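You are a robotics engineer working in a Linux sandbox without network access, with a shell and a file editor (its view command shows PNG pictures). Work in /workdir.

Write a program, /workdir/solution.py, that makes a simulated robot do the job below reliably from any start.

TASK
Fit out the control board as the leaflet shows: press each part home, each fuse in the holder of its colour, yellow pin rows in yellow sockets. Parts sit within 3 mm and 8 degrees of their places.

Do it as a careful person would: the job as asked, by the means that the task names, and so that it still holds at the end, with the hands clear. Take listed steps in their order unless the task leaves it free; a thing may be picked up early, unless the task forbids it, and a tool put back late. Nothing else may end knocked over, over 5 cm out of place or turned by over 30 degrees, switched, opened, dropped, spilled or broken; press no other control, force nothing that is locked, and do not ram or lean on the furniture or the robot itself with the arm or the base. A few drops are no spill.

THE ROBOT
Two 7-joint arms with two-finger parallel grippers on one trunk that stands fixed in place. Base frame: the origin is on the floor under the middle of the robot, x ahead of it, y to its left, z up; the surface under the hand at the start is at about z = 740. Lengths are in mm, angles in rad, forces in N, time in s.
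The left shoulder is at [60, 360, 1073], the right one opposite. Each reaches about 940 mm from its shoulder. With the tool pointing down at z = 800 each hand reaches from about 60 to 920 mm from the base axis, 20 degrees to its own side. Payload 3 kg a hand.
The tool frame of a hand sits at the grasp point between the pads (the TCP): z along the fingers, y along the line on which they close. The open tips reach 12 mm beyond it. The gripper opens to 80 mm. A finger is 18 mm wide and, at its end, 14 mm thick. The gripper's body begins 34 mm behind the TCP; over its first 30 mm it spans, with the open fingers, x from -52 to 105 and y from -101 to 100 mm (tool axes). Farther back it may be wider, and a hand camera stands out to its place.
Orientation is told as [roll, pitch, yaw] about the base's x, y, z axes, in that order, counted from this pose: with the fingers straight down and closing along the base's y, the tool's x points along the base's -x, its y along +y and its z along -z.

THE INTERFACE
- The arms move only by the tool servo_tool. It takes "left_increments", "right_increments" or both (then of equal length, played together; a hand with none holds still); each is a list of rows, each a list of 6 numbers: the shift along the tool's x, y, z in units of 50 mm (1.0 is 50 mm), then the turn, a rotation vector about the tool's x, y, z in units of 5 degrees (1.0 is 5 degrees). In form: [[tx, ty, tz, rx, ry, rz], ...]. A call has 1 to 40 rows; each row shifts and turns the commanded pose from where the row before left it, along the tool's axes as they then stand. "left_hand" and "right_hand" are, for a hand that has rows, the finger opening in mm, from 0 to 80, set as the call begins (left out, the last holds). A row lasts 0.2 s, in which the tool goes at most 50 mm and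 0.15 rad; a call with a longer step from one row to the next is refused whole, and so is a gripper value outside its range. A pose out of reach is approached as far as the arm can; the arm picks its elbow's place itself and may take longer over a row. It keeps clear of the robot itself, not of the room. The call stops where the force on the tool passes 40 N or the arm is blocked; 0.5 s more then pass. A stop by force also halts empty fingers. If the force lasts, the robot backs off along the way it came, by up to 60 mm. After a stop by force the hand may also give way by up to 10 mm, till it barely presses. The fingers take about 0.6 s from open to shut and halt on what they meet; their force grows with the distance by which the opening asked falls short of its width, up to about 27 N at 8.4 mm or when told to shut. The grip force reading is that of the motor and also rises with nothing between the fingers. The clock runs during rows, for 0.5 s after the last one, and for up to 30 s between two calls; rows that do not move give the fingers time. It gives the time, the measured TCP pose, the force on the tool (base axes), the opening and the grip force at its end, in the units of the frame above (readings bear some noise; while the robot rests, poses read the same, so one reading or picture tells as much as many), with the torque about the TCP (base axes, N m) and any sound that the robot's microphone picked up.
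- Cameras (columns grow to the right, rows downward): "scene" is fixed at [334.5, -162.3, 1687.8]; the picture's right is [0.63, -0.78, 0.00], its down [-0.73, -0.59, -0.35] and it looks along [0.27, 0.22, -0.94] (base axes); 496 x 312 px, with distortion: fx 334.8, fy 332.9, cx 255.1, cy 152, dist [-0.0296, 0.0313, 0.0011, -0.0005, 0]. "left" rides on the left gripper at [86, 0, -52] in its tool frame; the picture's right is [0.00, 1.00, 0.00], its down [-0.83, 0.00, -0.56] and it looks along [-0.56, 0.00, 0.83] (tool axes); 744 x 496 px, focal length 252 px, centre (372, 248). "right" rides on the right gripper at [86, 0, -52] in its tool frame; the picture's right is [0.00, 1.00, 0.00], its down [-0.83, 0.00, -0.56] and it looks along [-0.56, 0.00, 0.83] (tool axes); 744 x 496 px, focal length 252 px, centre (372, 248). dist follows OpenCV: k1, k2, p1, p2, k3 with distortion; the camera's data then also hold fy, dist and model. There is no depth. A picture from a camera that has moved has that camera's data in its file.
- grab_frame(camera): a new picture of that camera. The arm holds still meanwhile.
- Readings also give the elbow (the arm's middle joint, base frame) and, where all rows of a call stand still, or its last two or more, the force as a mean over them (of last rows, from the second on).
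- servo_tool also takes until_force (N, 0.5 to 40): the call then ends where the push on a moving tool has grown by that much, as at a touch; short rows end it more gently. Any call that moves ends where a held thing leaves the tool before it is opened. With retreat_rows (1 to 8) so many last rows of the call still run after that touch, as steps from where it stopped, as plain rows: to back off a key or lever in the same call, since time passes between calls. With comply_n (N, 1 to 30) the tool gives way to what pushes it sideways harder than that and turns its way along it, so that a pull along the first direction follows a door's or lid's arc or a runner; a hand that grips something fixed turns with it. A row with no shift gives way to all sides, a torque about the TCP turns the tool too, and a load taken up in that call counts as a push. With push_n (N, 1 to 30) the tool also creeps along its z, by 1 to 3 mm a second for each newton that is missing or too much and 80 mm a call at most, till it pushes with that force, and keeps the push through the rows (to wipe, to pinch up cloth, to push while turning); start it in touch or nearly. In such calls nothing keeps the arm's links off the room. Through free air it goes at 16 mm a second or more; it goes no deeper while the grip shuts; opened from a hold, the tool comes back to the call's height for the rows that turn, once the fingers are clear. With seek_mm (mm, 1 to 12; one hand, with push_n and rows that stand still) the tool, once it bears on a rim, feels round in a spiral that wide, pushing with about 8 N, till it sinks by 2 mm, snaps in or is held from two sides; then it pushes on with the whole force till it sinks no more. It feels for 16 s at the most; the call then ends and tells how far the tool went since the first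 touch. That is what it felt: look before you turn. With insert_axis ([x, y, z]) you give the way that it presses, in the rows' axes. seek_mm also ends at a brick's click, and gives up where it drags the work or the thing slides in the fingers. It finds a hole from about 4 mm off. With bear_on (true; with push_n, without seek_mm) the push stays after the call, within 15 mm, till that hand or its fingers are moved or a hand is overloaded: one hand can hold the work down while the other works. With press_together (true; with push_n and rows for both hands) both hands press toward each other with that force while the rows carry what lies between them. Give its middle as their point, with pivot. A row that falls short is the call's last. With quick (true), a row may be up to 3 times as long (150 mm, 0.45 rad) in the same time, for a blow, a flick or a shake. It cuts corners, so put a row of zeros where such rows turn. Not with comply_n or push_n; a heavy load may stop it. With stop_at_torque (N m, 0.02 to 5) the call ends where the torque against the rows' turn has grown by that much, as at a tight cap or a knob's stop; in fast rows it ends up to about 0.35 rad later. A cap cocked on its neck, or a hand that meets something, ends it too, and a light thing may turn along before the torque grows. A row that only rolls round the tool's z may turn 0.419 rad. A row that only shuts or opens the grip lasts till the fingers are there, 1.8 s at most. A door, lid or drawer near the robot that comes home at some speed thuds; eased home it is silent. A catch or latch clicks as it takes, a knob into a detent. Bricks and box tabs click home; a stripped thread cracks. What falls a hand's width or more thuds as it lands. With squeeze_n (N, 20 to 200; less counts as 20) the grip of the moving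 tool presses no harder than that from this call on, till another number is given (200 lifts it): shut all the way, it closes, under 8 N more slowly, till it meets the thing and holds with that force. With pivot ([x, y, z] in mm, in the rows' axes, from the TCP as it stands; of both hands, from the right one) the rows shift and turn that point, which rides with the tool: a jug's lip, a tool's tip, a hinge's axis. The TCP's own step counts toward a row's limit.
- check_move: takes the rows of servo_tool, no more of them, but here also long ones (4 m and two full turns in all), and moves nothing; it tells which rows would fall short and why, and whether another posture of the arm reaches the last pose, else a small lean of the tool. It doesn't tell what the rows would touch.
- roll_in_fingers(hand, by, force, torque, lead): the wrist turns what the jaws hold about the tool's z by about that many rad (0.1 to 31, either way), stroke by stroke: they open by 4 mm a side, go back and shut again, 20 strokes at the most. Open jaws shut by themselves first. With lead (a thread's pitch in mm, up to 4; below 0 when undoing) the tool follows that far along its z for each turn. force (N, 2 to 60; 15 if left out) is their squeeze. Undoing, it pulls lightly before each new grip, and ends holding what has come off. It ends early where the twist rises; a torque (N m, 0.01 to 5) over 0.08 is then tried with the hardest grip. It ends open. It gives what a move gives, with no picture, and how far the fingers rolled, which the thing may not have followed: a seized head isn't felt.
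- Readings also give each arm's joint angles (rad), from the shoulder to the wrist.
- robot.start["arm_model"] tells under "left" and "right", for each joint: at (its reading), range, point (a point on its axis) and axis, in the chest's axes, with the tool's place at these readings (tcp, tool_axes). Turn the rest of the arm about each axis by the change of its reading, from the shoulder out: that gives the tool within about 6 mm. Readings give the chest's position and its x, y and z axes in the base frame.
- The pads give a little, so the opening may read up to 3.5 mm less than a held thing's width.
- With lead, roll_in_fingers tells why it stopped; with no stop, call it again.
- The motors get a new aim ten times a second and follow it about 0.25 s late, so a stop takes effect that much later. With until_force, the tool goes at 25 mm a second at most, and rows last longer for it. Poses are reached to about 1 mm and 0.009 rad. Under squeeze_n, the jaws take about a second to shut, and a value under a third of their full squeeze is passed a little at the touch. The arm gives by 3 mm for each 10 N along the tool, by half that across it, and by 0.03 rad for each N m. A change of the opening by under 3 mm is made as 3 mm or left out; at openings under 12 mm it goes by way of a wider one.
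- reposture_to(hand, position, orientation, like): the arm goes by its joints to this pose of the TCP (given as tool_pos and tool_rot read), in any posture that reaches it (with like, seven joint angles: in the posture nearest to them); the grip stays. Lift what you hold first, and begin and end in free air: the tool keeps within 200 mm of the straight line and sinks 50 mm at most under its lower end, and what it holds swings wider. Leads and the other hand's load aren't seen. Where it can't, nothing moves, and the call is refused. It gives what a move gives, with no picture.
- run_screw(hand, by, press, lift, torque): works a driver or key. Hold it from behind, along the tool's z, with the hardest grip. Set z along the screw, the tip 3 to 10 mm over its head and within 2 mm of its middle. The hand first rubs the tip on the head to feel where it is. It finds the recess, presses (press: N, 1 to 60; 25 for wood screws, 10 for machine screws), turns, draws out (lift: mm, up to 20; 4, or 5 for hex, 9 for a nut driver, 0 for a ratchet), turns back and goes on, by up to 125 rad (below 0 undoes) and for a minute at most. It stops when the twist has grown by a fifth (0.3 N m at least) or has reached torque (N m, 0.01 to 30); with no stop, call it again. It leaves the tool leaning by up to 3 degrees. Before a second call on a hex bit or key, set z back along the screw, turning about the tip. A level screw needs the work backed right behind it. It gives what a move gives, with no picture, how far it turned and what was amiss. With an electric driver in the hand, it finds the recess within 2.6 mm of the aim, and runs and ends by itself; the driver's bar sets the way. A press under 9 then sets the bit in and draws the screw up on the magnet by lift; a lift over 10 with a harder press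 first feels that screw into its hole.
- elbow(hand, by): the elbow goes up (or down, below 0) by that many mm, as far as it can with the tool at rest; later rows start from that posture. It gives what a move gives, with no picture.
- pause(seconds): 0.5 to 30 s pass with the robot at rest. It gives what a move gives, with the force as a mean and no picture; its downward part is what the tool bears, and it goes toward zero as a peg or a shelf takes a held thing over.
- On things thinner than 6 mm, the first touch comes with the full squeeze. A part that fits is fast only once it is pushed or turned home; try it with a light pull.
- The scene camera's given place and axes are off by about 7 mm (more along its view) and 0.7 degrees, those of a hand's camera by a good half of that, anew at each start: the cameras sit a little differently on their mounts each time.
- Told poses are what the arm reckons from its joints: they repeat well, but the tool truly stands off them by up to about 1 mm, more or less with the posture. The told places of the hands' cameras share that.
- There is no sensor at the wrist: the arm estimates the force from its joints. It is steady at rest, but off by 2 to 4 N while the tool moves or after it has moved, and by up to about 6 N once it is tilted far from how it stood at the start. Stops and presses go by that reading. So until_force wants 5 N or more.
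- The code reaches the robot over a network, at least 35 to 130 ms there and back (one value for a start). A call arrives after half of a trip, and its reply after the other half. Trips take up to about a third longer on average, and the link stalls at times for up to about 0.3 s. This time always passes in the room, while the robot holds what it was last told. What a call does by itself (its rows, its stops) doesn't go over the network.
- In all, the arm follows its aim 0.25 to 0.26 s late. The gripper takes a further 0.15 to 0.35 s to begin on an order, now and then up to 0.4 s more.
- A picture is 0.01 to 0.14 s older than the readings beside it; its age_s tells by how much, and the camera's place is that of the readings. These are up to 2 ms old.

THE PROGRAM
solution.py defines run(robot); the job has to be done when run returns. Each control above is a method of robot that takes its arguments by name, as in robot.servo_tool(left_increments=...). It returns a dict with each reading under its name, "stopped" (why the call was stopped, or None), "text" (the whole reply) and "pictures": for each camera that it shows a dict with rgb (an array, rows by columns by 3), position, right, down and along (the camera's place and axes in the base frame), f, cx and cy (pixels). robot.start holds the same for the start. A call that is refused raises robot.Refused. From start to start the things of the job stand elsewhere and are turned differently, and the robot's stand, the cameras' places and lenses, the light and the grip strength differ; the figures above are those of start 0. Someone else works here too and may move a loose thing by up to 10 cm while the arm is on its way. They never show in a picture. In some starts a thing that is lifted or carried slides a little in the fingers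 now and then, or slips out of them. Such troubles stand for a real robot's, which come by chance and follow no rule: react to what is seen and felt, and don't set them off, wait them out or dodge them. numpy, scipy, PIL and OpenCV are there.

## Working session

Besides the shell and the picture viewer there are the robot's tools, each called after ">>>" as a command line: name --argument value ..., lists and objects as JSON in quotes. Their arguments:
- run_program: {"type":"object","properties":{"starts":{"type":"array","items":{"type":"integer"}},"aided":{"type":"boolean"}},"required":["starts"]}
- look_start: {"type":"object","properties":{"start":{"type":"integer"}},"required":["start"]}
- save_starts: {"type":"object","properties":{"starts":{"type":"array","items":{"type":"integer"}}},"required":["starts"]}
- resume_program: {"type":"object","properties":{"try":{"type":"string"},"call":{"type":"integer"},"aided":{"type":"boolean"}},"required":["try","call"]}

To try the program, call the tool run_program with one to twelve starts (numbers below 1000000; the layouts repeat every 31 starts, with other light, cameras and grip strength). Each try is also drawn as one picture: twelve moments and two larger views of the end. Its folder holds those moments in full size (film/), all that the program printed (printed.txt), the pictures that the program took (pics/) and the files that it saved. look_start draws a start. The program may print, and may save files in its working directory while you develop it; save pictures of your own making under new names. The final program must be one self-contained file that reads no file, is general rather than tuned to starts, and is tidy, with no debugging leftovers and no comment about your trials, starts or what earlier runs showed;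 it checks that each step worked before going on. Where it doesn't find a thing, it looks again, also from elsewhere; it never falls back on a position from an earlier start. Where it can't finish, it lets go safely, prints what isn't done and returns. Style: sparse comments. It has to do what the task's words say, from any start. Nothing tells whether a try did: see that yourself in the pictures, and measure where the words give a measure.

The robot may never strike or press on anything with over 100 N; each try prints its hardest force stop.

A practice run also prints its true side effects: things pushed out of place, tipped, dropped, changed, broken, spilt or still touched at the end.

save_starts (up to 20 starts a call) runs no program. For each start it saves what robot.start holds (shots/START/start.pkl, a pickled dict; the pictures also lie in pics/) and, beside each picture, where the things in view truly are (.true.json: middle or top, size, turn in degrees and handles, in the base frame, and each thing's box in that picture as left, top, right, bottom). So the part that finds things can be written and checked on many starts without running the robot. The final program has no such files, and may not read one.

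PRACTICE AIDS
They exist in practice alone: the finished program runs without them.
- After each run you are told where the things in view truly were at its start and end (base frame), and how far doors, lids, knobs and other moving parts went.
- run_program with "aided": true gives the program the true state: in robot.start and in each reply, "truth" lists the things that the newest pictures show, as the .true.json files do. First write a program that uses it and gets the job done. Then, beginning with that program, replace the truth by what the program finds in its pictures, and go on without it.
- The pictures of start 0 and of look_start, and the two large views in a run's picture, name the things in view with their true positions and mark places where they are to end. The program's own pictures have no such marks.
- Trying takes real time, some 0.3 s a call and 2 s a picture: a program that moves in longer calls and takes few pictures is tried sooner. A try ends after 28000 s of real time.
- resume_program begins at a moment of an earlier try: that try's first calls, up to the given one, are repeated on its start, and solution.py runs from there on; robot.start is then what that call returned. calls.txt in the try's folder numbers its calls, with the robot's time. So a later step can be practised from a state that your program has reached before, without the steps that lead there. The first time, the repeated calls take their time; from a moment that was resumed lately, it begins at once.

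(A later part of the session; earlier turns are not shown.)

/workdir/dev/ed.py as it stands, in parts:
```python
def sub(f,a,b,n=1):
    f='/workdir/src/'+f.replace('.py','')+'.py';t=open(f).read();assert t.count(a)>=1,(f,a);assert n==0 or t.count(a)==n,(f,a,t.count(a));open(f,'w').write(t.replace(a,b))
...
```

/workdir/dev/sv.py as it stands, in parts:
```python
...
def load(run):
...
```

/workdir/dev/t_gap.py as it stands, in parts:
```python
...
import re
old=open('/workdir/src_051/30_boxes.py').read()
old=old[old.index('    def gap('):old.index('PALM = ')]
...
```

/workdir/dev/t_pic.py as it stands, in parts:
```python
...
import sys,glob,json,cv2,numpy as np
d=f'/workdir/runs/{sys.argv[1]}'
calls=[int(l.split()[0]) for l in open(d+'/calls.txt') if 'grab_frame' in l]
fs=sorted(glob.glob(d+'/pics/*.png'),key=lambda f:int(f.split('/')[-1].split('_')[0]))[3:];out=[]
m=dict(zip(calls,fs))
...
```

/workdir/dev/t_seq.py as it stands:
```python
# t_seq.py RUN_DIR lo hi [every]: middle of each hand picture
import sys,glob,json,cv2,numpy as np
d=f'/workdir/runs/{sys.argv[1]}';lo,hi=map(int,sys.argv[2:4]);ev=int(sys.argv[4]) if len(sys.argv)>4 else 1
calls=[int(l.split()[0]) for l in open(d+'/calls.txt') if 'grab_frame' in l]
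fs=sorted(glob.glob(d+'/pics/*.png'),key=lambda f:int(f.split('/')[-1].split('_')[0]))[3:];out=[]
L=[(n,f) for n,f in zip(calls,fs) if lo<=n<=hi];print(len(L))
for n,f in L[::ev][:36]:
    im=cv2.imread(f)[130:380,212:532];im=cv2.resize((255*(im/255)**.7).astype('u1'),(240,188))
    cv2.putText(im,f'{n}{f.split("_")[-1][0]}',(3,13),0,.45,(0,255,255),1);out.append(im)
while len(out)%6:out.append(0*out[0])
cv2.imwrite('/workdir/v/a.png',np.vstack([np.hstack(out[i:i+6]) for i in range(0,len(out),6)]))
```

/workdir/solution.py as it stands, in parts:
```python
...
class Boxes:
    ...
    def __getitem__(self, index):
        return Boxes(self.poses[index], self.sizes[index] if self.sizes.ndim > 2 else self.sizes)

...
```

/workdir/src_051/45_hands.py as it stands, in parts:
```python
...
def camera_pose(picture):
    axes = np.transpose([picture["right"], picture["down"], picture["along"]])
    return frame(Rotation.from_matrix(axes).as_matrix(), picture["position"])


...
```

```bash
cd /workdir; export OMP_NUM_THREADS=1; python3 - <<'EOF'
exec(open('/workdir/dev/ed.py').read())
sub('30_boxes','self.sizes[index] if self.sizes.ndim > 2 else self.sizes)','np.broadcast_to(self.sizes, self.poses.shape[:-1])[index])')
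EOF
timeout 550 python3 dev/t_gap.py; python3 final.py | tail -2; diff final_051.py solution.py; cat src/85_seating.py; cat mk.sh
```

```text
[15.71351408958435, 17.82620930671692] [1367, 342] {(6, 2, 3, False), (4, 3, 4, True), (4, 2, 3, False), (4, 3, 3, True)}
never read set()
long [] lines 2652 []
663c663
<         return Boxes(self.poses[index], self.sizes[index] if self.sizes.ndim > 2 else self.sizes)
---
>         return Boxes(self.poses[index], np.broadcast_to(self.sizes, self.poses.shape[:-1])[index])
672a673,676
>         placements = np.broadcast_shapes(self.poses.shape[:-3], other.poses.shape[:-3])
>         if other.poses.ndim == 3 and np.prod(placements) > 500 and placements[0] > 1:
>             half = placements[0] // 2
>             return np.concatenate([self[:half].gap(other, cap), self[half:].gap(other, cap)])
2203c2207,2209
<             hand.grip((min(grasp.width, kind.top + kind.pins) - 2) * pricks, gently=pricks)
---
>             hand.grip((min(grasp.width, kind.top + kind.pins) - 2) * pricks, gently=True)
>             if not pricks:
>                 hand.grip(0)


# ---------------------------------------------------------------- seating a part

FILLED = [Shape(prisms + PARTS[name]) for name, prisms, _ in SEATS]
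PUSH = 30.0
AIMS = (0, 0), (0.7, 0.5), (-0.7, -0.5), (-0.5, 0.7), (0.5, -0.7)


class Fitter(Handler):
    """Presses parts home and checks them."""

    def marks(self):
        return [(FILLED[k] if k in self.seated else shape, lead) for k, (shape, lead) in enumerate(MARKS)]

    def sight_board(self, view):
        """The board as this view has it; if it has been pushed, the parts that lie on the kit have gone along."""
        marks, found = self.marks(), []
        for stage, rise in enumerate((0, 0, 5, 0, 5)):
            start = self.board if stage < 3 else find_board([view], self.board[:3, 3], 130, 2)[0]
            doubt = (3, 6) if stage else ((0.1, 0.1, 1), (3, 3, 0.5))
            board, _, sharp = fit_board(view, start @ shift(z=rise), marks, doubt=doubt)
            found.append((sharp - 0.03 * bool(stage), board))
            if found[-1][0] > 0.12:
                break
        sharp, board = max(found, key=lambda fit: fit[0])
        trace("board", dg(log(inv(self.board) @ board)), [round(f[0], 2) for f in found])
        if sharp < 0.04:
            raise NoWay("the board does not show plainly")
        step = log(inv(self.board) @ board)
        trust = np.interp(norm((*step[3:5], 150 * step[2])), (0.7, 1.5, 6), (0.3, 0.7, 1))
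        moved = self.board @ exp(step * (0, 0, 1, 1, 1, 0) * trust)
        for part in self.loose:
            if floor_under(apply(inv(self.board), part.middle)) > TABLE_TOP and abs(step[5]) < 2:
                part.pose = moved @ inv(self.board) @ part.pose
        self.set_board(moved)
        return board

    def check_board(self, near):
        """Looks whether the kit board has been pushed, with the hand on the side of some spot."""
        hand = self.hands[int(near[1] < self.board[1, 3])]
        with suppress(NoWay):
            self.clear_away(hand.other, self.board[:3, 3])
            view = self.glance(hand, self.board[:3, 3], 150, 0, 18)
            if view:
                self.sight_board(view)

    def hover(self, hand, k, slack):
        """Holds the part over its seat; gives the seat's pose, or None if the part has slid or the board has moved."""
        part, twins, before = hand.held, hand.held.kind.twins, self.seat(k)
        self.park(hand.other)
        tools = np.array([before @ twin @ inv(part.pose) for twin in twins])
        n = self.above(hand, tools, np.where(PALM.at(tools).gap(self.scenery()) > 4, 0, np.inf))
        if n is None:
            raise NoWay("the part cannot be brought to its seat")
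        view = hand.look()
        seen = refit_held(part, [view], 0.7, (2, 0.3, 2))
        trace("check", seen.middle - part.middle, dg(log(seen.pose @ inv(part.pose)))[:3], tools[n][2, 2], inv(part.pose)[:3, 3],
              views=[view], things=[(part.kind.shape, view.tool @ seen.pose)])
        view.things.append((part.kind.shape, view.tool @ seen.pose))
        seat = self.sight_board(view) @ MARKS[k][1]
        trace("seat", views=[view], things=[(MARKS[k][0], seat)], at=seat[:3, 3])
        if norm(seen.middle - part.middle) < slack and apart(seat, before)[0] < 10:
            return seat @ twins[n]

    @staticmethod
    def feel_in(hand, seat):
        """Presses the part into its socket; while it only bears on the rim, other aims are tried."""
        part, rim, hand.snapped = hand.held, hand.held.kind.pins, False

        def where():
            return (inv(seat) @ hand.pose @ part.pose)[:3, 3]

        for aim in AIMS:
            for height in (7, 3, 5, 3, 5, 3):
                if hand.slide(seat @ shift(*aim, rim + height) @ inv(part.pose), until_force=12):
                    trace("blocked", where(), hand.force)
                    return
                if height == 3 and norm(where()[:2] - aim) < 0.35:
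                    break
            above = where()
            hand.touch(seat @ shift(*aim, -1) @ inv(part.pose), rim + 3.5)
            touched = where()
            for _ in range(3):
                height = where()[2]
                hand.push(PUSH)
                if hand.snapped or where()[2] > height - 0.6:
                    break
            trace("push", aim, above, touched, where(), hand.force, hand.snapped, hand.width)
            if hand.snapped:
                return
            hand.push(1)
            trace("eased", where(), hand.force)
            if where()[2] < rim - 2:
                return
            hand.move(seat @ shift(*where()[:2], rim + 6) @ inv(part.pose))

    def comes_free(self, hand, k):
        """Lifts the part off bit by bit, unless it is in its socket: deep and fast, or taking the board along."""
        low, board, part, heights = hand.pose, self.board, hand.held, []
        spot, deep = apply(inv(board) @ low, part.middle), (low @ part.pose - self.seat(k))[2, 3] < 3.3
        for rise in np.arange(0, part.kind.pins + 5, 2.5):
            hand.move(shift(z=rise) @ low)
            if rise and deep and not self.jammed and (hand.pose - low)[2, 3] < 0.9:
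                trace("fast", (hand.pose - low)[2, 3], hand.force)
                return False
            view = hand.look()
            view.things.append((part.kind.shape, view.tool @ part.pose))
            board = fit_board(view, board, self.marks(), doubt=((2, 2, 1), (2, 2, 4)))[0]
            heights.append(apply(board, spot)[2])
            trace("risen", (hand.pose - low)[2, 3], heights[-1] - heights[0], dg(log(inv(self.board) @ board)),
                  views=[view], things=[(part.kind.shape, view.tool @ part.pose)])
            if heights[-1] > heights[0] + 1.2:
                hand.move(low)
                return False
        hand.move(shift(z=35) @ low)
        return True

    def let_go(self, hand):
        grasp, plays = Grasps.of(hand).moved(hand.pose @ hand.held.pose), np.array([2, 3, 4])
        hand.release(plays[np.argmax([min(grasp.fingers(play).gap(self.scenery())[0] + 1, play) for play in plays])])
        hand.move(hand.pose @ shift(z=-STANDOFF))

    def press(self, hand, k, spot):
        """Presses with the shut fingers on a spot of a part in its socket; tells how high the part then stands."""
        self.park(hand.other)
        part = self.seated.pop(k)
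        self.set_board(self.board)
        top = self.seat(k) @ shift(*spot, part.kind.top + PAD_TIP)
        tools = np.array([top @ turn(z=yaw) @ DOWN @ shift(x, y)
                          for yaw, x, y in product(range(0, 360, 45), (0, -3, 3), (0, -4, 4))])
        room = hand.body(tools, 0).gap(self.scenery(), 4)
        self.seated[k] = part
        self.set_board(self.board)
        costs = np.where(room > 0.5, 4 - room + norm(tools[:, :3, 3] - top[:3, 3], axis=1) / 2, np.inf)
        n = self.above(hand, tools, costs)
        if n is None:
            raise NoWay("the part cannot be pressed")
        hand.grip(0)
        view = hand.look()
        trace("before", views=[view], things=[(part.kind.shape, self.seat(k))])
        tool = self.sight_board(view) @ MARKS[k][1] @ shift(*spot, part.kind.top + PAD_TIP) @ inv(top) @ tools[n]
        if hand.touch(shift(z=-4) @ tool, part.kind.pins + 6) > 1.5:
            for force in (PUSH, PUSH + 4):
                hand.push(force)
                trace("pressed", force, (hand.pose - tool)[:3, 3], hand.force, hand.snapped)
                if hand.snapped:
                    break
            hand.push(1)
        height = (hand.pose - tool)[2, 3]
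        hand.move(shift(z=35) @ tool)
        trace("after", height, views=[hand.look()], things=[(part.kind.shape, self.seat(k))])
        return height

    def drive_home(self, hand, k):
        """Presses on a part that has entered its socket, in the middle and if need be at its ends, till it is home.

        One that stays high is jammed askew, and counts as loose again."""
        for spot in ((0, 0), (0, 7), (0, -7), (7, 0), (-7, 0)):
            height = self.press(hand, k, spot)
            if hand.snapped or height < 1.2:
                break
        self.unsure.discard(k)
        if not hand.snapped and not -2 < height < 1.2:
            kind, self.jammed = self.seated.pop(k).kind, height > 0
            self.set_board(self.board)
            raise Lost(kind, self.seat(k)[:3, 3])

    def leave_in(self, hand, k):
        """Lets go of a part that is in its socket and presses it flat."""
        part = hand.held
        self.let_go(hand)
        self.seated[k] = part
        self.set_board(self.board)
        if not hand.snapped:
            self.unsure.add(k)
        try:
            self.drive_home(hand, k)
        except NoWay:
            hand.other.snapped = hand.snapped
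            self.drive_home(hand.other, k)

    def insert(self, hand, k, slack):
        """Tells whether the part has gone into its seat; if not, it is still held."""
        seat, self.jammed = self.hover(hand, k, slack), False
        if seat is None:
            return False
        self.feel_in(hand, seat)
        if not hand.snapped and self.comes_free(hand, k):
            return False
        self.leave_in(hand, k)
        return True
#!/bin/sh
# mk.sh STOP [RUN/ckN ...]: dev build that does the seats below STOP (or the next -STOP), perhaps from checkpoints
./build.sh dev/rec.py dev/main.py
echo "STOP=$1" >> solution.py; shift
echo "CK=[$(for c in "$@"; do ls /workdir/runs/$c.pkl >/dev/null && printf "'/workdir/runs/$c.pkl',"; done)]" >> solution.py
python3 -m py_compile solution.py && tail -2 solution.py
```

```bash
cd /workdir; cp solution.py final_056.py; rm -rf src_056; cp -r src src_056; python3 -c "
import random,os
used={int(d.split('start')[1]) for d in os.listdir('runs')}
random.seed(56)
L=[l+31*random.randrange(330,3000) for l in (9,10,16,17,26,24,21,25,27,23)]
print(L,[s in used for s in L])"; python3 -c "import solution"; grep -c "trace" solution.py
```

```text
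[81291, 11697, 70386, 76680, 48479, 79167, 63633, 39550, 22254, 57807] [False, False, False, False, False, False, False, False, False, False]
0
```

>>> run_program --starts '[81291,11697,70386,76680,48479,79167,63633,39550,22254,57807]' --aided false

```text
start 81291: the program ran to its end; ended at 1769 s after 1079 calls; force stops 3, the hardest at 40 N; side effects: none; picture: runs/056_start81291/film.png
truly, at the start (base frame, mm): stepper driver middle [709.0, 62.0, 761.0], turned 55.0 degrees; stepper driver middle [636.0, 137.0, 761.0], turned -141.0 degrees; stepper driver middle [742.0, 175.0, 747.0], turned 3.0 degrees; stepper driver middle [755.0, 232.0, 747.0], turned -3.0 degrees; radio module middle [744.0, -41.0, 747.0], turned 34.0 degrees; display module middle [639.0, 106.0, 762.0], turned 21.0 degrees; red blade fuse middle [646.0, -175.0, 756.0], turned 44.0 degrees; blue blade fuse middle [601.0, -253.0, 756.0], turned 51.0 degrees; heater relay middle [468.0, -285.0, 748.0], turned 62.0 degrees; terminal plug middle [500.0, -43.0, 760.0], turned 140.0 degrees; terminal plug middle [591.0, -292.0, 760.0], turned -55.0 degrees; terminal plug middle [451.0, -125.0, 746.0], turned -2.0 degrees; control board middle [605.0, -40.0, 765.0], turned -90.0 degrees; control kit board middle [605.0, -40.0, 753.0], turned -90.0 degrees; teal t-shirt middle [592.0, -533.0, 784.0], its own corners (two of the hem, then the upper outer ends) [[600.0, -627.0, 743.0], [573.0, -523.0, 742.0], [721.0, -614.0, 752.0], [533.0, -602.0, 741.0]], the middle of its top edge [625.0, -423.0, 745.0], 12% lying open
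truly, at the end (base frame, mm): stepper driver middle [636.0, 20.0, 780.0], turned -90.0 degrees; stepper driver middle [636.0, -67.0, 779.0], turned -90.0 degrees; stepper driver middle [636.0, -38.0, 779.0], turned -90.0 degrees; stepper driver middle [636.0, -9.0, 779.0], turned -90.0 degrees; radio module middle [636.0, -102.0, 775.0], turned -91.0 degrees; display module middle [582.0, -94.0, 776.0], turned -90.0 degrees; red blade fuse middle [601.0, -19.0, 779.0], turned 90.0 degrees; blue blade fuse middle [601.0, -51.0, 779.0], turned -90.0 degrees; heater relay middle [601.0, 18.0, 785.0], turned -89.0 degrees; terminal plug middle [566.0, -6.0, 778.0], turned -90.0 degrees; terminal plug middle [566.0, -36.0, 778.0], turned -90.0 degrees; terminal plug middle [566.0, 23.0, 778.0], turned -89.0 degrees; teal t-shirt middle [592.0, -533.0, 784.0], its own corners (two of the hem, then the upper outer ends) [[600.0, -627.0, 743.0], [573.0, -523.0, 742.0], [721.0, -614.0, 752.0], [533.0, -602.0, 741.0]], the middle of its top edge [625.0, -423.0, 745.0], 12% lying open; control board middle [604.0, -40.0, 765.0], turned -90.0 degrees; control kit board middle [604.0, -40.0, 753.0], turned -90.0 degrees
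the left hand was stopped: stopped (left hand): the force on the tool passed its limit at 40 N (the readings are from after the stop); the commanded pose is now the measured one
the display has to be found anew at [637. 106. 762.]
the display slipped out at [634.  98. 806.]
All parts are pressed home.

start 11697: the program ran to its end; ended at 1541 s after 980 calls; force stops 0; side effects: none; picture: runs/056_start11697/film.png
truly, at the start (base frame, mm): stepper driver middle [757.0, 280.0, 761.0], turned 140.0 degrees; stepper driver middle [664.0, 260.0, 761.0], turned -23.0 degrees; stepper driver middle [667.0, 317.0, 761.0], turned 41.0 degrees; stepper driver middle [753.0, 88.0, 761.0], turned 93.0 degrees; radio module middle [796.0, 185.0, 747.0], turned 74.0 degrees; display module middle [706.0, 365.0, 747.0], turned -84.0 degrees; red blade fuse middle [737.0, -55.0, 756.0], turned 149.0 degrees; blue blade fuse middle [690.0, -165.0, 756.0], turned -179.0 degrees; heater relay middle [490.0, -27.0, 748.0], turned -86.0 degrees; terminal plug middle [529.0, -158.0, 751.0], turned -70.0 degrees; terminal plug middle [596.0, -240.0, 746.0], turned -70.0 degrees; terminal plug middle [599.0, -148.0, 760.0], turned -111.0 degrees; control board middle [655.0, 60.0, 765.0], turned -90.0 degrees; teal t-shirt middle [642.0, -433.0, 784.0], its own corners (two of the hem, then the upper outer ends) [[651.0, -527.0, 743.0], [623.0, -423.0, 742.0], [771.0, -514.0, 752.0], [583.0, -502.0, 741.0]], the middle of its top edge [675.0, -323.0, 745.0], 12% lying open; control kit board middle [655.0, 60.0, 753.0], turned -90.0 degrees; controller leaflet middle [925.0, 9.0, 873.0], turned -86.0 degrees
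truly, at the end (base frame, mm): stepper driver middle [686.0, 120.0, 779.0], turned -90.0 degrees; stepper driver middle [686.0, 33.0, 779.0], turned -90.0 degrees; stepper driver middle [686.0, 62.0, 779.0], turned -90.0 degrees; stepper driver middle [686.0, 91.0, 779.0], turned -90.0 degrees; radio module middle [684.0, 0.0, 775.0], turned -90.0 degrees; display module middle [632.0, 6.0, 776.0], turned -90.0 degrees; red blade fuse middle [651.0, 80.0, 779.0], turned 90.0 degrees; blue blade fuse middle [651.0, 48.0, 779.0], turned 90.0 degrees; heater relay middle [651.0, 118.0, 785.0], turned -90.0 degrees; terminal plug middle [616.0, 122.0, 778.0], turned -90.0 degrees; terminal plug middle [616.0, 64.0, 778.0], turned -90.0 degrees; terminal plug middle [616.0, 93.0, 778.0], turned -90.0 degrees; teal t-shirt middle [642.0, -433.0, 784.0], its own corners (two of the hem, then the upper outer ends) [[651.0, -527.0, 743.0], [623.0, -423.0, 742.0], [771.0, -514.0, 752.0], [583.0, -502.0, 741.0]], the middle of its top edge [675.0, -323.0, 745.0], 12% lying open; control board middle [654.0, 60.0, 765.0], turned -90.0 degrees; control kit board middle [654.0, 60.0, 753.0], turned -90.0 degrees
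the driver has to be found anew at [665. 259. 762.]
All parts are pressed home.

start 70386: the program ran to its end; ended at 1600 s after 985 calls; force stops 0; side effects: none; picture: runs/056_start70386/film.png
truly, at the start (base frame, mm): stepper driver middle [756.0, 233.0, 761.0], turned -62.0 degrees; stepper driver middle [756.0, 14.0, 761.0], turned -20.0 degrees; stepper driver middle [727.0, 163.0, 761.0], turned 99.0 degrees; stepper driver middle [786.0, 301.0, 747.0], turned 141.0 degrees; radio module middle [669.0, -135.0, 762.0], turned 167.0 degrees; display module middle [687.0, 305.0, 747.0], turned 16.0 degrees; red blade fuse middle [747.0, -63.0, 756.0], turned -123.0 degrees; blue blade fuse middle [567.0, -169.0, 756.0], turned 3.0 degrees; heater relay middle [584.0, -196.0, 762.0], turned -92.0 degrees; terminal plug middle [630.0, -175.0, 760.0], turned -114.0 degrees; terminal plug middle [756.0, -289.0, 748.0], turned 162.0 degrees; terminal plug middle [727.0, -208.0, 760.0], turned -45.0 degrees; control board middle [655.0, 10.0, 765.0], turned -90.0 degrees; control kit board middle [655.0, 10.0, 753.0], turned -90.0 degrees; teal t-shirt middle [642.0, -483.0, 784.0], its own corners (two of the hem, then the upper outer ends) [[650.0, -577.0, 743.0], [623.0, -473.0, 742.0], [771.0, -564.0, 752.0], [583.0, -552.0, 741.0]], the middle of its top edge [675.0, -373.0, 745.0], 12% lying open; controller leaflet middle [892.0, 7.0, 873.0], turned -92.0 degrees
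truly, at the end (base frame, mm): stepper driver middle [687.0, 69.0, 779.0], turned -90.0 degrees; stepper driver middle [686.0, 11.0, 779.0], turned -90.0 degrees; stepper driver middle [686.0, -18.0, 779.0], turned -90.0 degrees; stepper driver middle [687.0, 40.0, 779.0], turned -90.0 degrees; radio module middle [684.0, -51.0, 775.0], turned -90.0 degrees; display module middle [632.0, -44.0, 776.0], turned -90.0 degrees; red blade fuse middle [651.0, 30.0, 779.0], turned -90.0 degrees; blue blade fuse middle [651.0, -2.0, 779.0], turned 90.0 degrees; heater relay middle [652.0, 68.0, 785.0], turned -90.0 degrees; terminal plug middle [616.0, 43.0, 778.0], turned -90.0 degrees; terminal plug middle [617.0, 72.0, 778.0], turned -90.0 degrees; terminal plug middle [616.0, 14.0, 778.0], turned -90.0 degrees; teal t-shirt middle [642.0, -483.0, 784.0], its own corners (two of the hem, then the upper outer ends) [[650.0, -577.0, 743.0], [623.0, -473.0, 742.0], [771.0, -564.0, 752.0], [583.0, -552.0, 741.0]], the middle of its top edge [675.0, -373.0, 745.0], 12% lying open
the driver has to be found anew at [756.  14. 761.]
the relay has to be found anew at [ 583. -197.  761.]
All parts are pressed home.

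start 76680: the program ran to its end; ended at 1754 s after 1046 calls; force stops 1, the hardest at 40 N; side effects: none; picture: runs/056_start76680/film.png
truly, at the start (base frame, mm): stepper driver middle [849.0, 189.0, 747.0], turned 43.0 degrees; stepper driver middle [809.0, 160.0, 761.0], turned -163.0 degrees; stepper driver middle [728.0, 242.0, 751.0], turned 93.0 degrees; stepper driver middle [722.0, -175.0, 761.0], turned -168.0 degrees; radio module middle [859.0, -200.0, 747.0], turned -153.0 degrees; display module middle [805.0, -89.0, 761.0], turned 88.0 degrees; red blade fuse middle [790.0, -27.0, 756.0], turned -93.0 degrees; blue blade fuse middle [791.0, -266.0, 756.0], turned 65.0 degrees; heater relay middle [617.0, -264.0, 762.0], turned -72.0 degrees; terminal plug middle [727.0, -349.0, 746.0], turned 108.0 degrees; terminal plug middle [640.0, 105.0, 760.0], turned -10.0 degrees; terminal plug middle [556.0, -357.0, 748.0], turned -15.0 degrees; teal t-shirt middle [692.0, -533.0, 784.0], its own corners (two of the hem, then the upper outer ends) [[700.0, -627.0, 743.0], [673.0, -523.0, 742.0], [821.0, -614.0, 752.0], [633.0, -602.0, 741.0]], the middle of its top edge [725.0, -423.0, 745.0], 12% lying open; control board middle [705.0, -40.0, 765.0], turned -90.0 degrees; control kit board middle [705.0, -40.0, 753.0], turned -90.0 degrees; controller leaflet middle [964.0, 74.0, 873.0], turned -88.0 degrees
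truly, at the end (base frame, mm): stepper driver middle [737.0, -67.0, 779.0], turned -90.0 degrees; stepper driver middle [737.0, -38.0, 779.0], turned -90.0 degrees; stepper driver middle [737.0, 20.0, 779.0], turned -90.0 degrees; stepper driver middle [736.0, -9.0, 779.0], turned -90.0 degrees; radio module middle [734.0, -100.0, 775.0], turned -90.0 degrees; display module middle [683.0, -94.0, 776.0], turned -90.0 degrees; red blade fuse middle [702.0, -19.0, 779.0], turned 90.0 degrees; blue blade fuse middle [702.0, -52.0, 779.0], turned 90.0 degrees; heater relay middle [702.0, 18.0, 785.0], turned -89.0 degrees; terminal plug middle [666.0, -36.0, 778.0], turned -89.0 degrees; terminal plug middle [666.0, 22.0, 778.0], turned -90.0 degrees; terminal plug middle [666.0, -7.0, 778.0], turned -90.0 degrees; teal t-shirt middle [692.0, -533.0, 784.0], its own corners (two of the hem, then the upper outer ends) [[700.0, -627.0, 743.0], [673.0, -523.0, 742.0], [821.0, -614.0, 752.0], [633.0, -602.0, 741.0]], the middle of its top edge [725.0, -423.0, 745.0], 12% lying open
the red fuse slipped out at [551. -62. 820.]
the relay has to be found anew at [ 616. -264.  761.]
All parts are pressed home.

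start 48479: the program ran to its end; ended at 1805 s after 1126 calls; force stops 1, the hardest at 40 N; side effects: none; picture: runs/056_start48479/film.png
truly, at the start (base frame, mm): stepper driver middle [710.0, 159.0, 761.0], turned 122.0 degrees; stepper driver middle [629.0, -205.0, 761.0], turned 54.0 degrees; stepper driver middle [696.0, -90.0, 761.0], turned -79.0 degrees; stepper driver middle [726.0, 175.0, 751.0], turned 179.0 degrees; radio module middle [693.0, 47.0, 763.0], turned -32.0 degrees; display module middle [581.0, 185.0, 755.0], turned -159.0 degrees; red blade fuse middle [737.0, -172.0, 742.0], turned 147.0 degrees; blue blade fuse middle [640.0, -350.0, 756.0], turned 63.0 degrees; heater relay middle [575.0, -226.0, 762.0], turned -163.0 degrees; terminal plug middle [576.0, -312.0, 760.0], turned 114.0 degrees; terminal plug middle [535.0, -199.0, 760.0], turned -97.0 degrees; terminal plug middle [505.0, -178.0, 760.0], turned 130.0 degrees; control board middle [605.0, -90.0, 765.0], turned -90.0 degrees; control kit board middle [605.0, -90.0, 753.0], turned -90.0 degrees; teal t-shirt middle [592.0, -583.0, 784.0], its own corners (two of the hem, then the upper outer ends) [[601.0, -677.0, 743.0], [573.0, -573.0, 742.0], [721.0, -664.0, 752.0], [533.0, -652.0, 741.0]], the middle of its top edge [625.0, -473.0, 745.0], 12% lying open; controller leaflet middle [877.0, -132.0, 873.0], turned -83.0 degrees
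truly, at the end (base frame, mm): stepper driver middle [636.0, -88.0, 779.0], turned -90.0 degrees; stepper driver middle [636.0, -30.0, 779.0], turned -89.0 degrees; stepper driver middle [636.0, -59.0, 779.0], turned -90.0 degrees; stepper driver middle [636.0, -117.0, 779.0], turned -90.0 degrees; radio module middle [634.0, -150.0, 775.0], turned -90.0 degrees; display module middle [582.0, -144.0, 776.0], turned -90.0 degrees; red blade fuse middle [601.0, -69.0, 779.0], turned -90.0 degrees; blue blade fuse middle [601.0, -102.0, 779.0], turned 90.0 degrees; heater relay middle [601.0, -32.0, 785.0], turned -89.0 degrees; terminal plug middle [566.0, -28.0, 778.0], turned -89.0 degrees; terminal plug middle [566.0, -86.0, 778.0], turned -90.0 degrees; terminal plug middle [566.0, -57.0, 778.0], turned -89.0 degrees; teal t-shirt middle [592.0, -583.0, 784.0], its own corners (two of the hem, then the upper outer ends) [[601.0, -677.0, 743.0], [573.0, -573.0, 742.0], [721.0, -664.0, 752.0], [533.0, -652.0, 741.0]], the middle of its top edge [625.0, -473.0, 745.0], 12% lying open; control board middle [604.0, -90.0, 765.0], turned -90.0 degrees; control kit board middle [604.0, -90.0, 753.0], turned -90.0 degrees
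the radio has to be found anew at [692.  47. 761.]
the radio slipped out at [693.  48. 797.]
the red fuse has to be found anew at [ 737. -172.  743.]
the plug has to be found anew at [ 568. -311.  760.]
the other hand cannot take the part
All parts are pressed home.

start 79167: the program ran to its end; ended at 1656 s after 1012 calls; force stops 1, the hardest at 40 N; side effects: none; picture: runs/056_start79167/film.png
truly, at the start (base frame, mm): stepper driver middle [744.0, -21.0, 747.0], turned -171.0 degrees; stepper driver middle [755.0, 102.0, 747.0], turned -4.0 degrees; stepper driver middle [658.0, 14.0, 761.0], turned -94.0 degrees; stepper driver middle [767.0, 31.0, 750.0], turned -75.0 degrees; radio module middle [694.0, -46.0, 761.0], turned -18.0 degrees; display module middle [669.0, -265.0, 762.0], turned 51.0 degrees; red blade fuse middle [611.0, -278.0, 756.0], turned -134.0 degrees; blue blade fuse middle [694.0, -401.0, 756.0], turned 87.0 degrees; heater relay middle [518.0, -358.0, 762.0], turned -105.0 degrees; terminal plug middle [448.0, -63.0, 748.0], turned -52.0 degrees; terminal plug middle [509.0, -304.0, 760.0], turned 141.0 degrees; terminal plug middle [586.0, -433.0, 746.0], turned -35.0 degrees; control board middle [605.0, -140.0, 765.0], turned -90.0 degrees; control kit board middle [605.0, -140.0, 753.0], turned -90.0 degrees; teal t-shirt middle [592.0, -633.0, 784.0], its own corners (two of the hem, then the upper outer ends) [[600.0, -727.0, 743.0], [573.0, -623.0, 742.0], [721.0, -714.0, 752.0], [533.0, -702.0, 741.0]], the middle of its top edge [625.0, -523.0, 745.0], 12% lying open
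truly, at the end (base frame, mm): stepper driver middle [636.0, -167.0, 779.0], turned -90.0 degrees; stepper driver middle [636.0, -138.0, 779.0], turned -90.0 degrees; stepper driver middle [636.0, -109.0, 779.0], turned -90.0 degrees; stepper driver middle [636.0, -80.0, 779.0], turned -90.0 degrees; radio module middle [634.0, -200.0, 775.0], turned -90.0 degrees; display module middle [582.0, -194.0, 776.0], turned -90.0 degrees; red blade fuse middle [601.0, -119.0, 779.0], turned 90.0 degrees; blue blade fuse middle [601.0, -152.0, 779.0], turned -90.0 degrees; heater relay middle [601.0, -82.0, 785.0], turned -89.0 degrees; terminal plug middle [566.0, -78.0, 778.0], turned -89.0 degrees; terminal plug middle [566.0, -107.0, 778.0], turned -90.0 degrees; terminal plug middle [566.0, -136.0, 778.0], turned -89.0 degrees; control board middle [604.0, -140.0, 765.0], turned -90.0 degrees; control kit board middle [604.0, -140.0, 753.0], turned -90.0 degrees; teal t-shirt middle [592.0, -633.0, 784.0], its own corners (two of the hem, then the upper outer ends) [[600.0, -727.0, 743.0], [573.0, -623.0, 742.0], [721.0, -714.0, 752.0], [533.0, -702.0, 741.0]], the middle of its top edge [625.0, -523.0, 745.0], 12% lying open
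the driver has to be found anew at [658.  14. 762.]
the blue fuse slipped out at [506.  80. 818.]
All parts are pressed home.

start 63633: the program ran to its end; ended at 1675 s after 984 calls; force stops 0; side effects: none; picture: runs/056_start63633/film.png
truly, at the start (base frame, mm): stepper driver middle [697.0, 211.0, 750.0], turned 142.0 degrees; stepper driver middle [705.0, -34.0, 761.0], turned -177.0 degrees; stepper driver middle [686.0, 60.0, 761.0], turned -1.0 degrees; stepper driver middle [707.0, 28.0, 761.0], turned 160.0 degrees; radio module middle [695.0, 131.0, 761.0], turned 143.0 degrees; display module middle [639.0, 81.0, 761.0], turned -108.0 degrees; red blade fuse middle [698.0, -187.0, 756.0], turned 121.0 degrees; blue blade fuse middle [580.0, -389.0, 742.0], turned -57.0 degrees; heater relay middle [501.0, -395.0, 748.0], turned -116.0 degrees; terminal plug middle [731.0, -275.0, 751.0], turned 168.0 degrees; terminal plug middle [513.0, -292.0, 760.0], turned -165.0 degrees; terminal plug middle [514.0, -259.0, 760.0], turned 18.0 degrees; teal t-shirt middle [592.0, -583.0, 784.0], its own corners (two of the hem, then the upper outer ends) [[600.0, -677.0, 743.0], [573.0, -573.0, 742.0], [721.0, -664.0, 752.0], [533.0, -652.0, 741.0]], the middle of its top edge [625.0, -473.0, 745.0], 12% lying open; control board middle [605.0, -90.0, 765.0], turned -90.0 degrees; control kit board middle [605.0, -90.0, 753.0], turned -90.0 degrees; controller leaflet middle [848.0, -34.0, 873.0], turned -90.0 degrees
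truly, at the end (base frame, mm): stepper driver middle [637.0, -30.0, 779.0], turned -90.0 degrees; stepper driver middle [637.0, -59.0, 779.0], turned -90.0 degrees; stepper driver middle [636.0, -117.0, 779.0], turned -90.0 degrees; stepper driver middle [636.0, -88.0, 779.0], turned -90.0 degrees; radio module middle [634.0, -150.0, 775.0], turned -90.0 degrees; display module middle [582.0, -144.0, 776.0], turned -90.0 degrees; red blade fuse middle [602.0, -69.0, 779.0], turned 90.0 degrees; blue blade fuse middle [602.0, -102.0, 779.0], turned -90.0 degrees; heater relay middle [602.0, -32.0, 785.0], turned -89.0 degrees; terminal plug middle [567.0, -28.0, 778.0], turned -90.0 degrees; terminal plug middle [567.0, -57.0, 778.0], turned -90.0 degrees; terminal plug middle [566.0, -86.0, 778.0], turned -90.0 degrees; teal t-shirt middle [592.0, -583.0, 784.0], its own corners (two of the hem, then the upper outer ends) [[600.0, -677.0, 743.0], [573.0, -573.0, 742.0], [721.0, -664.0, 752.0], [533.0, -652.0, 741.0]], the middle of its top edge [625.0, -473.0, 745.0], 12% lying open; control board middle [605.0, -90.0, 765.0], turned -90.0 degrees; control kit board middle [605.0, -90.0, 753.0], turned -90.0 degrees
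the hands find no place to look at the part
All parts are pressed home.

start 39550: the program ran to its end; ended at 1810 s after 1085 calls; force stops 0; side effects: none; picture: runs/056_start39550/film.png
truly, at the start (base frame, mm): stepper driver middle [793.0, -117.0, 750.0], turned -49.0 degrees; stepper driver middle [764.0, 57.0, 761.0], turned -117.0 degrees; stepper driver middle [756.0, -144.0, 761.0], turned 92.0 degrees; stepper driver middle [689.0, 176.0, 747.0], turned 50.0 degrees; radio module middle [755.0, 120.0, 761.0], turned -123.0 degrees; display module middle [650.0, -5.0, 765.0], turned -90.0 degrees; red blade fuse middle [753.0, 22.0, 756.0], turned -107.0 degrees; blue blade fuse middle [514.0, -221.0, 742.0], turned 94.0 degrees; heater relay middle [561.0, -259.0, 762.0], turned -119.0 degrees; terminal plug middle [586.0, 5.0, 760.0], turned -112.0 degrees; terminal plug middle [575.0, -25.0, 760.0], turned -71.0 degrees; terminal plug middle [802.0, -352.0, 746.0], turned 175.0 degrees; control board middle [655.0, -140.0, 765.0], turned -90.0 degrees; control kit board middle [655.0, -140.0, 753.0], turned -90.0 degrees
truly, at the end (base frame, mm): stepper driver middle [686.0, -168.0, 779.0], turned -90.0 degrees; stepper driver middle [686.0, -110.0, 779.0], turned -90.0 degrees; stepper driver middle [686.0, -139.0, 779.0], turned -90.0 degrees; stepper driver middle [686.0, -81.0, 779.0], turned -90.0 degrees; radio module middle [684.0, -201.0, 775.0], turned -90.0 degrees; display module middle [632.0, -195.0, 776.0], turned -90.0 degrees; red blade fuse middle [651.0, -119.0, 779.0], turned 90.0 degrees; blue blade fuse middle [651.0, -152.0, 779.0], turned 90.0 degrees; heater relay middle [651.0, -83.0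, 785.0], turned -90.0 degrees; terminal plug middle [616.0, -107.0, 778.0], turned -90.0 degrees; terminal plug middle [616.0, -137.0, 778.0], turned -90.0 degrees; terminal plug middle [616.0, -78.0, 778.0], turned -90.0 degrees; control board middle [654.0, -141.0, 765.0], turned -90.0 degrees; control kit board middle [655.0, -140.0, 753.0], turned -90.0 degrees; teal t-shirt middle [642.0, -633.0, 784.0], its own corners (two of the hem, then the upper outer ends) [[650.0, -727.0, 743.0], [623.0, -623.0, 742.0], [771.0, -714.0, 752.0], [583.0, -702.0, 741.0]], the middle of its top edge [675.0, -523.0, 745.0], 12% lying open
the display has to be found anew at [650.  -6. 761.]
the display slipped out at [ 565. -180.  814.]
All parts are pressed home.

start 22254: the program ran to its end; ended at 1915 s after 1042 calls; force stops 0; side effects: none; picture: runs/056_start22254/film.png
truly, at the start (base frame, mm): stepper driver middle [710.0, 156.0, 761.0], turned 0.0 degrees; stepper driver middle [636.0, 181.0, 761.0], turned 59.0 degrees; stepper driver middle [687.0, 102.0, 761.0], turned -73.0 degrees; stepper driver middle [671.0, 221.0, 761.0], turned -102.0 degrees; radio module middle [700.0, 284.0, 747.0], turned 29.0 degrees; display module middle [744.0, -61.0, 747.0], turned 69.0 degrees; red blade fuse middle [639.0, 74.0, 756.0], turned -66.0 degrees; blue blade fuse middle [554.0, -346.0, 742.0], turned -132.0 degrees; heater relay middle [552.0, -173.0, 771.0], turned -5.0 degrees; terminal plug middle [635.0, -303.0, 760.0], turned -155.0 degrees; terminal plug middle [697.0, -292.0, 760.0], turned -161.0 degrees; terminal plug middle [594.0, -297.0, 760.0], turned 36.0 degrees; teal t-shirt middle [592.0, -533.0, 784.0], its own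 corners (two of the hem, then the upper outer ends) [[600.0, -627.0, 743.0], [573.0, -523.0, 742.0], [721.0, -614.0, 752.0], [533.0, -602.0, 741.0]], the middle of its top edge [625.0, -423.0, 745.0], 12% lying open; control board middle [605.0, -40.0, 765.0], turned -90.0 degrees; control kit board middle [605.0, -40.0, 753.0], turned -90.0 degrees
truly, at the end (base frame, mm): stepper driver middle [636.0, 20.0, 780.0], turned -89.0 degrees; stepper driver middle [636.0, -67.0, 779.0], turned -90.0 degrees; stepper driver middle [636.0, -38.0, 780.0], turned -89.0 degrees; stepper driver middle [636.0, -9.0, 780.0], turned -89.0 degrees; radio module middle [634.0, -100.0, 776.0], turned -90.0 degrees; display module middle [582.0, -94.0, 776.0], turned -90.0 degrees; red blade fuse middle [601.0, -19.0, 779.0], turned 90.0 degrees; blue blade fuse middle [601.0, -52.0, 779.0], turned 90.0 degrees; heater relay middle [601.0, 18.0, 785.0], turned -90.0 degrees; terminal plug middle [566.0, 22.0, 778.0], turned -89.0 degrees; terminal plug middle [566.0, -36.0, 778.0], turned -90.0 degrees; terminal plug middle [566.0, -7.0, 778.0], turned -90.0 degrees; teal t-shirt middle [592.0, -533.0, 784.0], its own corners (two of the hem, then the upper outer ends) [[600.0, -627.0, 743.0], [573.0, -523.0, 742.0], [721.0, -614.0, 752.0], [533.0, -602.0, 741.0]], the middle of its top edge [625.0, -423.0, 745.0], 12% lying open; control board middle [604.0, -40.0, 765.0], turned -90.0 degrees; control kit board middle [605.0, -40.0, 753.0], turned -90.0 degrees
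the driver has to be found anew at [670. 221. 762.]
the driver has to be found anew at [687. 101. 762.]
the radio has to be found anew at [699. 284. 747.]
All parts are pressed home.

start 57807: the program ran to its end; ended at 1735 s after 1092 calls; force stops 0; side effects: none; picture: runs/056_start57807/film.png
truly, at the start (base frame, mm): stepper driver middle [696.0, -77.0, 761.0], turned 6.0 degrees; stepper driver middle [705.0, -43.0, 761.0], turned 82.0 degrees; stepper driver middle [584.0, 212.0, 750.0], turned -129.0 degrees; stepper driver middle [733.0, 153.0, 747.0], turned 92.0 degrees; radio module middle [737.0, 179.0, 747.0], turned -9.0 degrees; display module middle [714.0, 24.0, 761.0], turned 96.0 degrees; red blade fuse middle [732.0, -207.0, 742.0], turned 175.0 degrees; blue blade fuse middle [509.0, -137.0, 756.0], turned 173.0 degrees; heater relay middle [512.0, -348.0, 762.0], turned 24.0 degrees; terminal plug middle [585.0, -202.0, 760.0], turned -25.0 degrees; terminal plug middle [677.0, -265.0, 760.0], turned -126.0 degrees; terminal plug middle [643.0, -270.0, 760.0], turned -166.0 degrees; teal t-shirt middle [592.0, -583.0, 784.0], its own corners (two of the hem, then the upper outer ends) [[601.0, -677.0, 743.0], [573.0, -573.0, 742.0], [721.0, -664.0, 752.0], [533.0, -652.0, 741.0]], the middle of its top edge [625.0, -473.0, 745.0], 12% lying open; control board middle [605.0, -90.0, 765.0], turned -90.0 degrees; control kit board middle [605.0, -90.0, 753.0], turned -90.0 degrees; controller leaflet middle [875.0, -54.0, 873.0], turned -89.0 degrees
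truly, at the end (base frame, mm): stepper driver middle [636.0, -58.0, 779.0], turned -89.0 degrees; stepper driver middle [636.0, -29.0, 779.0], turned -90.0 degrees; stepper driver middle [636.0, -87.0, 779.0], turned -90.0 degrees; stepper driver middle [636.0, -116.0, 779.0], turned -90.0 degrees; radio module middle [634.0, -149.0, 775.0], turned -90.0 degrees; display module middle [582.0, -143.0, 776.0], turned -90.0 degrees; red blade fuse middle [601.0, -69.0, 779.0], turned 90.0 degrees; blue blade fuse middle [601.0, -101.0, 779.0], turned 90.0 degrees; heater relay middle [601.0, -31.0, 785.0], turned -90.0 degrees; terminal plug middle [566.0, -28.0, 778.0], turned -89.0 degrees; terminal plug middle [566.0, -56.0, 778.0], turned -90.0 degrees; terminal plug middle [566.0, -85.0, 778.0], turned -90.0 degrees; teal t-shirt middle [592.0, -583.0, 784.0], its own corners (two of the hem, then the upper outer ends) [[601.0, -677.0, 743.0], [573.0, -573.0, 742.0], [721.0, -664.0, 752.0], [533.0, -652.0, 741.0]], the middle of its top edge [625.0, -473.0, 745.0], 12% lying open; control board middle [604.0, -89.0, 765.0], turned -90.0 degrees; control kit board middle [604.0, -90.0, 753.0], turned -90.0 degrees
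the driver has to be found anew at [583. 212. 750.]
the driver has to be found anew at [704. -43. 761.]
the driver has to be found anew at [733. 153. 747.]
the plug slipped out at [ 546. -280.  801.]
All parts are pressed home.
```

```bash
cd /workdir; grep -c grab_frame runs/056_start81291/calls.txt; python3 dev/t_seq.py 056_start81291 440 620
```

```text
186
26
```

View /workdir/v/a.png

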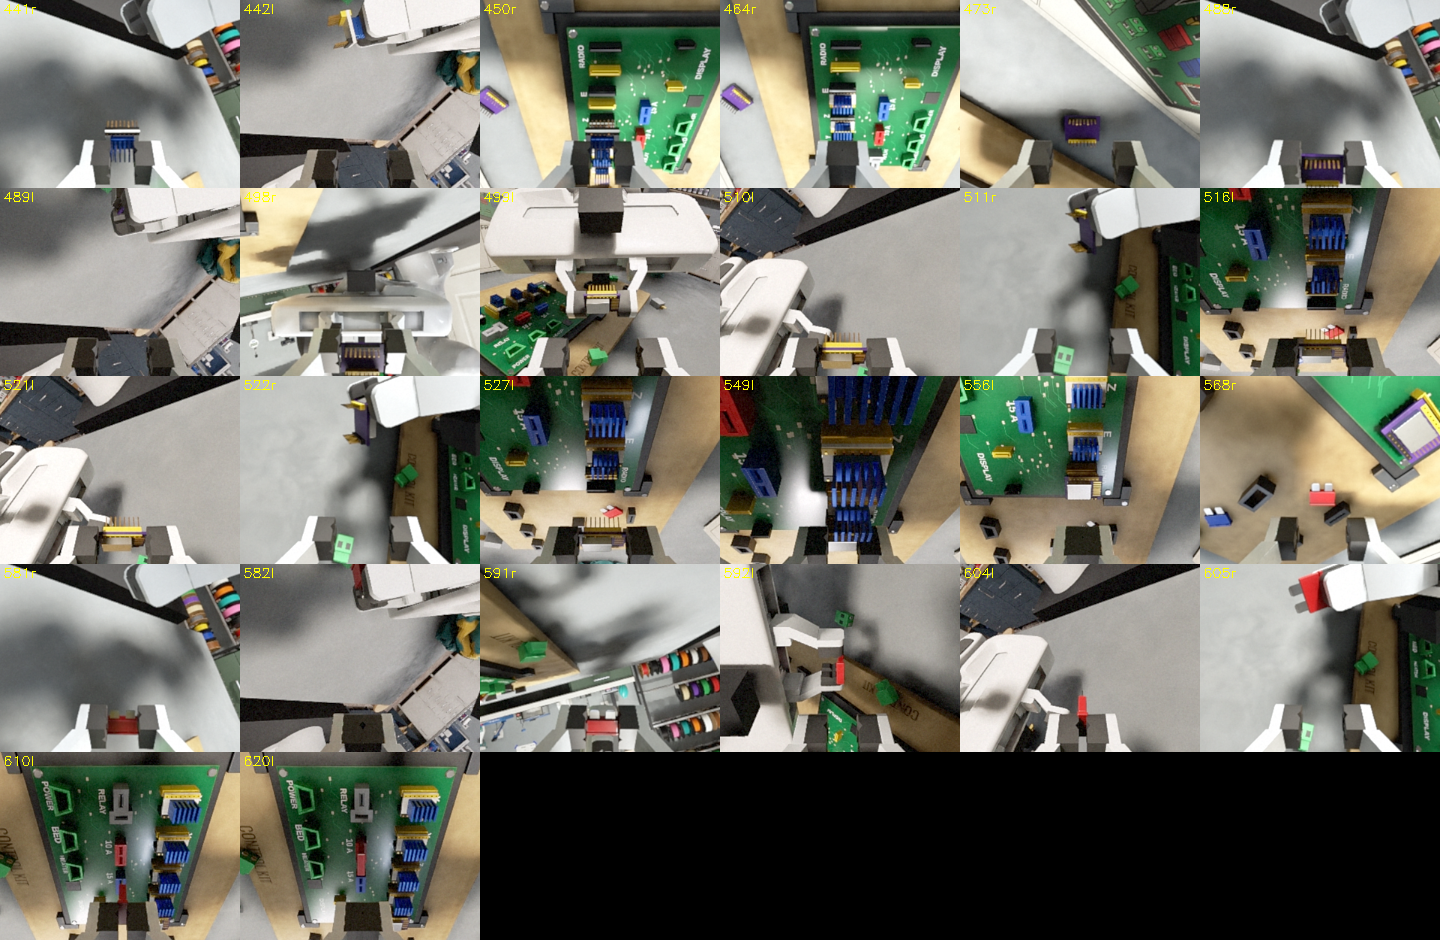

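View /workdir/runs/056_start81291/film.png

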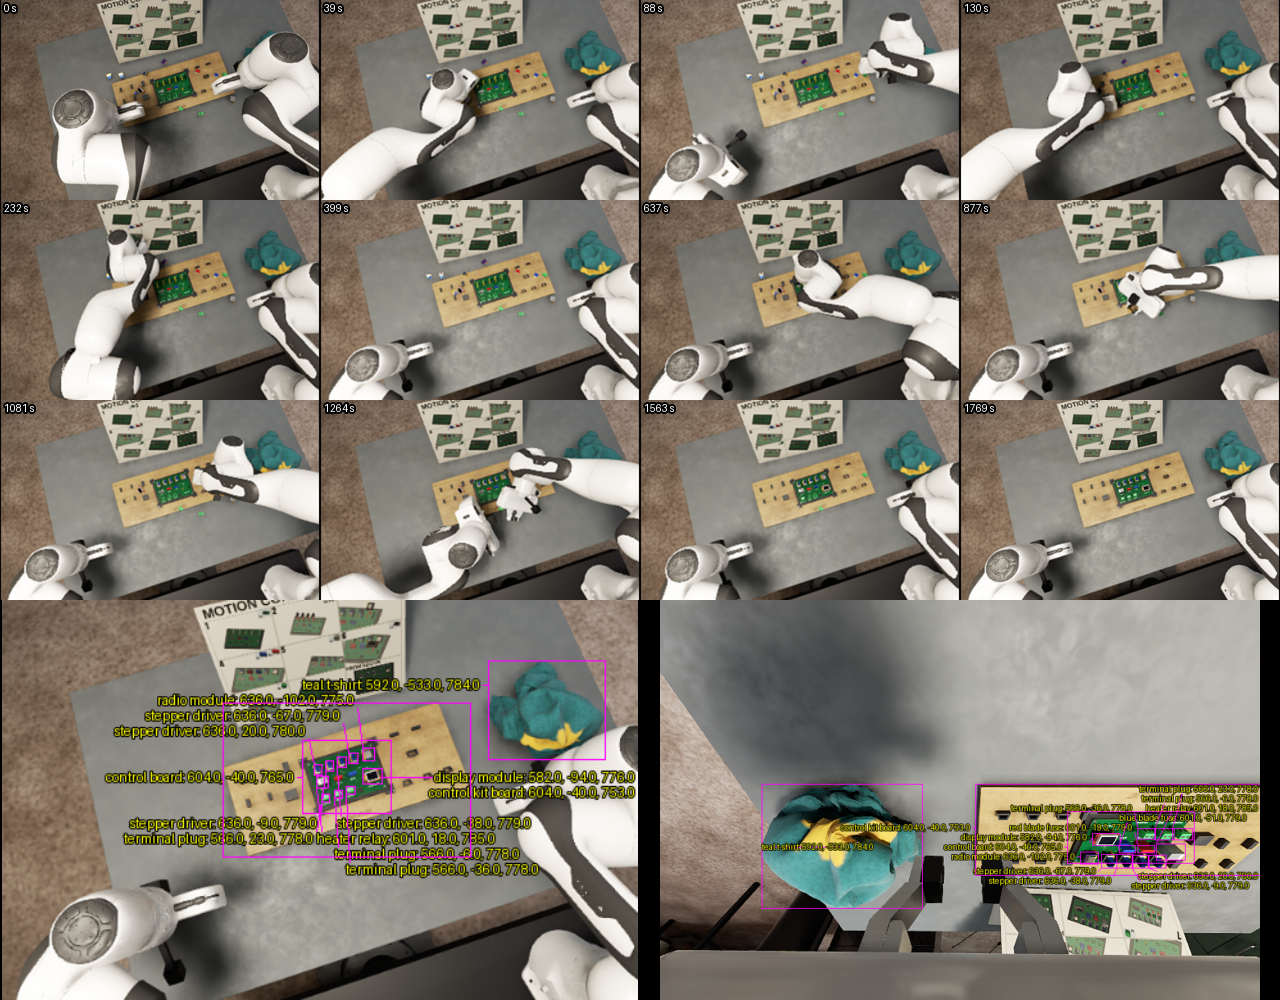

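```bash
cd /workdir; sed -n 525,566p runs/056_start81291/calls.txt | awk '{printf "%s %.1f %s; ", $1, $2-p, substr($4,1,5); p=$2}'; echo; cat > dev/t_at.py <<'EOF'
# t_at.py RUN_DIR lo hi x y z [half]: crops of all hand pictures round a point
import sys,glob,json,cv2,numpy as np
d=f'/workdir/runs/{sys.argv[1]}';lo,hi=map(int,sys.argv[2:4]);P=np.array(list(map(float,sys.argv[4:7])));R=float(sys.argv[7]) if len(sys.argv)>7 else 26
calls=[int(l.split()[0]) for l in open(d+'/calls.txt') if 'grab_frame' in l]
fs=sorted(glob.glob(d+'/pics/*.png'),key=lambda f:int(f.split('/')[-1].split('_')[0]))[3:];out=[]
for n,f in zip(calls,fs):
    if not lo<=n<=hi:continue
    j=json.load(open(f[:-3]+'json'));p=np.array([j['right'],j['down'],j['along']])@(P-j['position'])
    if not 20<p[2]<165:continue
    u,v=p[:2]/p[2]*j['f']+(372,248);r=R/p[2]*j['f']
    if not(r<u<744-r and r<v<440-r):continue
    s=140/r;im=cv2.warpAffine(cv2.imread(f),np.array([[s,0,140-s*u],[0,s,140-s*v]]),(280,280),flags=cv2.INTER_CUBIC)
    im=(255*(im/255)**.65).astype('u1');cv2.putText(im,f'{n}',(3,13),0,.5,(0,255,255),1);out.append((p[2],n,im))
out=[o[2] for o in sorted(sorted(out,key=lambda o:o[0])[:15],key=lambda o:o[1])]
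while len(out)%5:out.append(0*out[0])
cv2.imwrite('/workdir/v/a.png',np.vstack([np.hstack(out[i:i+5]) for i in range(0,len(out),5)]))
EOF
python3 dev/t_at.py 056_start81291 440 1100 635 -101 775
```

```text
525 924.4 repos; 526 1.0 pause; 527 0.1 grab_; 528 2.2 servo; 529 0.7 servo; 530 0.8 servo; 531 0.8 servo; 532 0.7 servo; 533 0.8 servo; 534 1.0 servo; 535 1.1 servo; 536 1.8 servo; 537 1.7 servo; 538 1.3 servo; 539 0.8 servo; 540 0.8 servo; 541 0.8 servo; 542 0.7 servo; 543 0.8 servo; 544 1.2 servo; 545 1.8 servo; 546 1.7 servo; 547 0.8 servo; 548 1.1 pause; 549 0.0 grab_; 550 2.3 servo; 551 1.2 servo; 552 0.7 servo; 553 1.4 repos; 554 1.2 servo; 555 1.0 pause; 556 0.1 grab_; 557 2.8 servo; 558 1.8 servo; 559 1.7 servo; 560 1.0 servo; 561 0.9 servo; 562 0.8 servo; 563 5.4 repos; 564 2.8 repos; 565 1.2 servo; 566 2.7 repos; 
```

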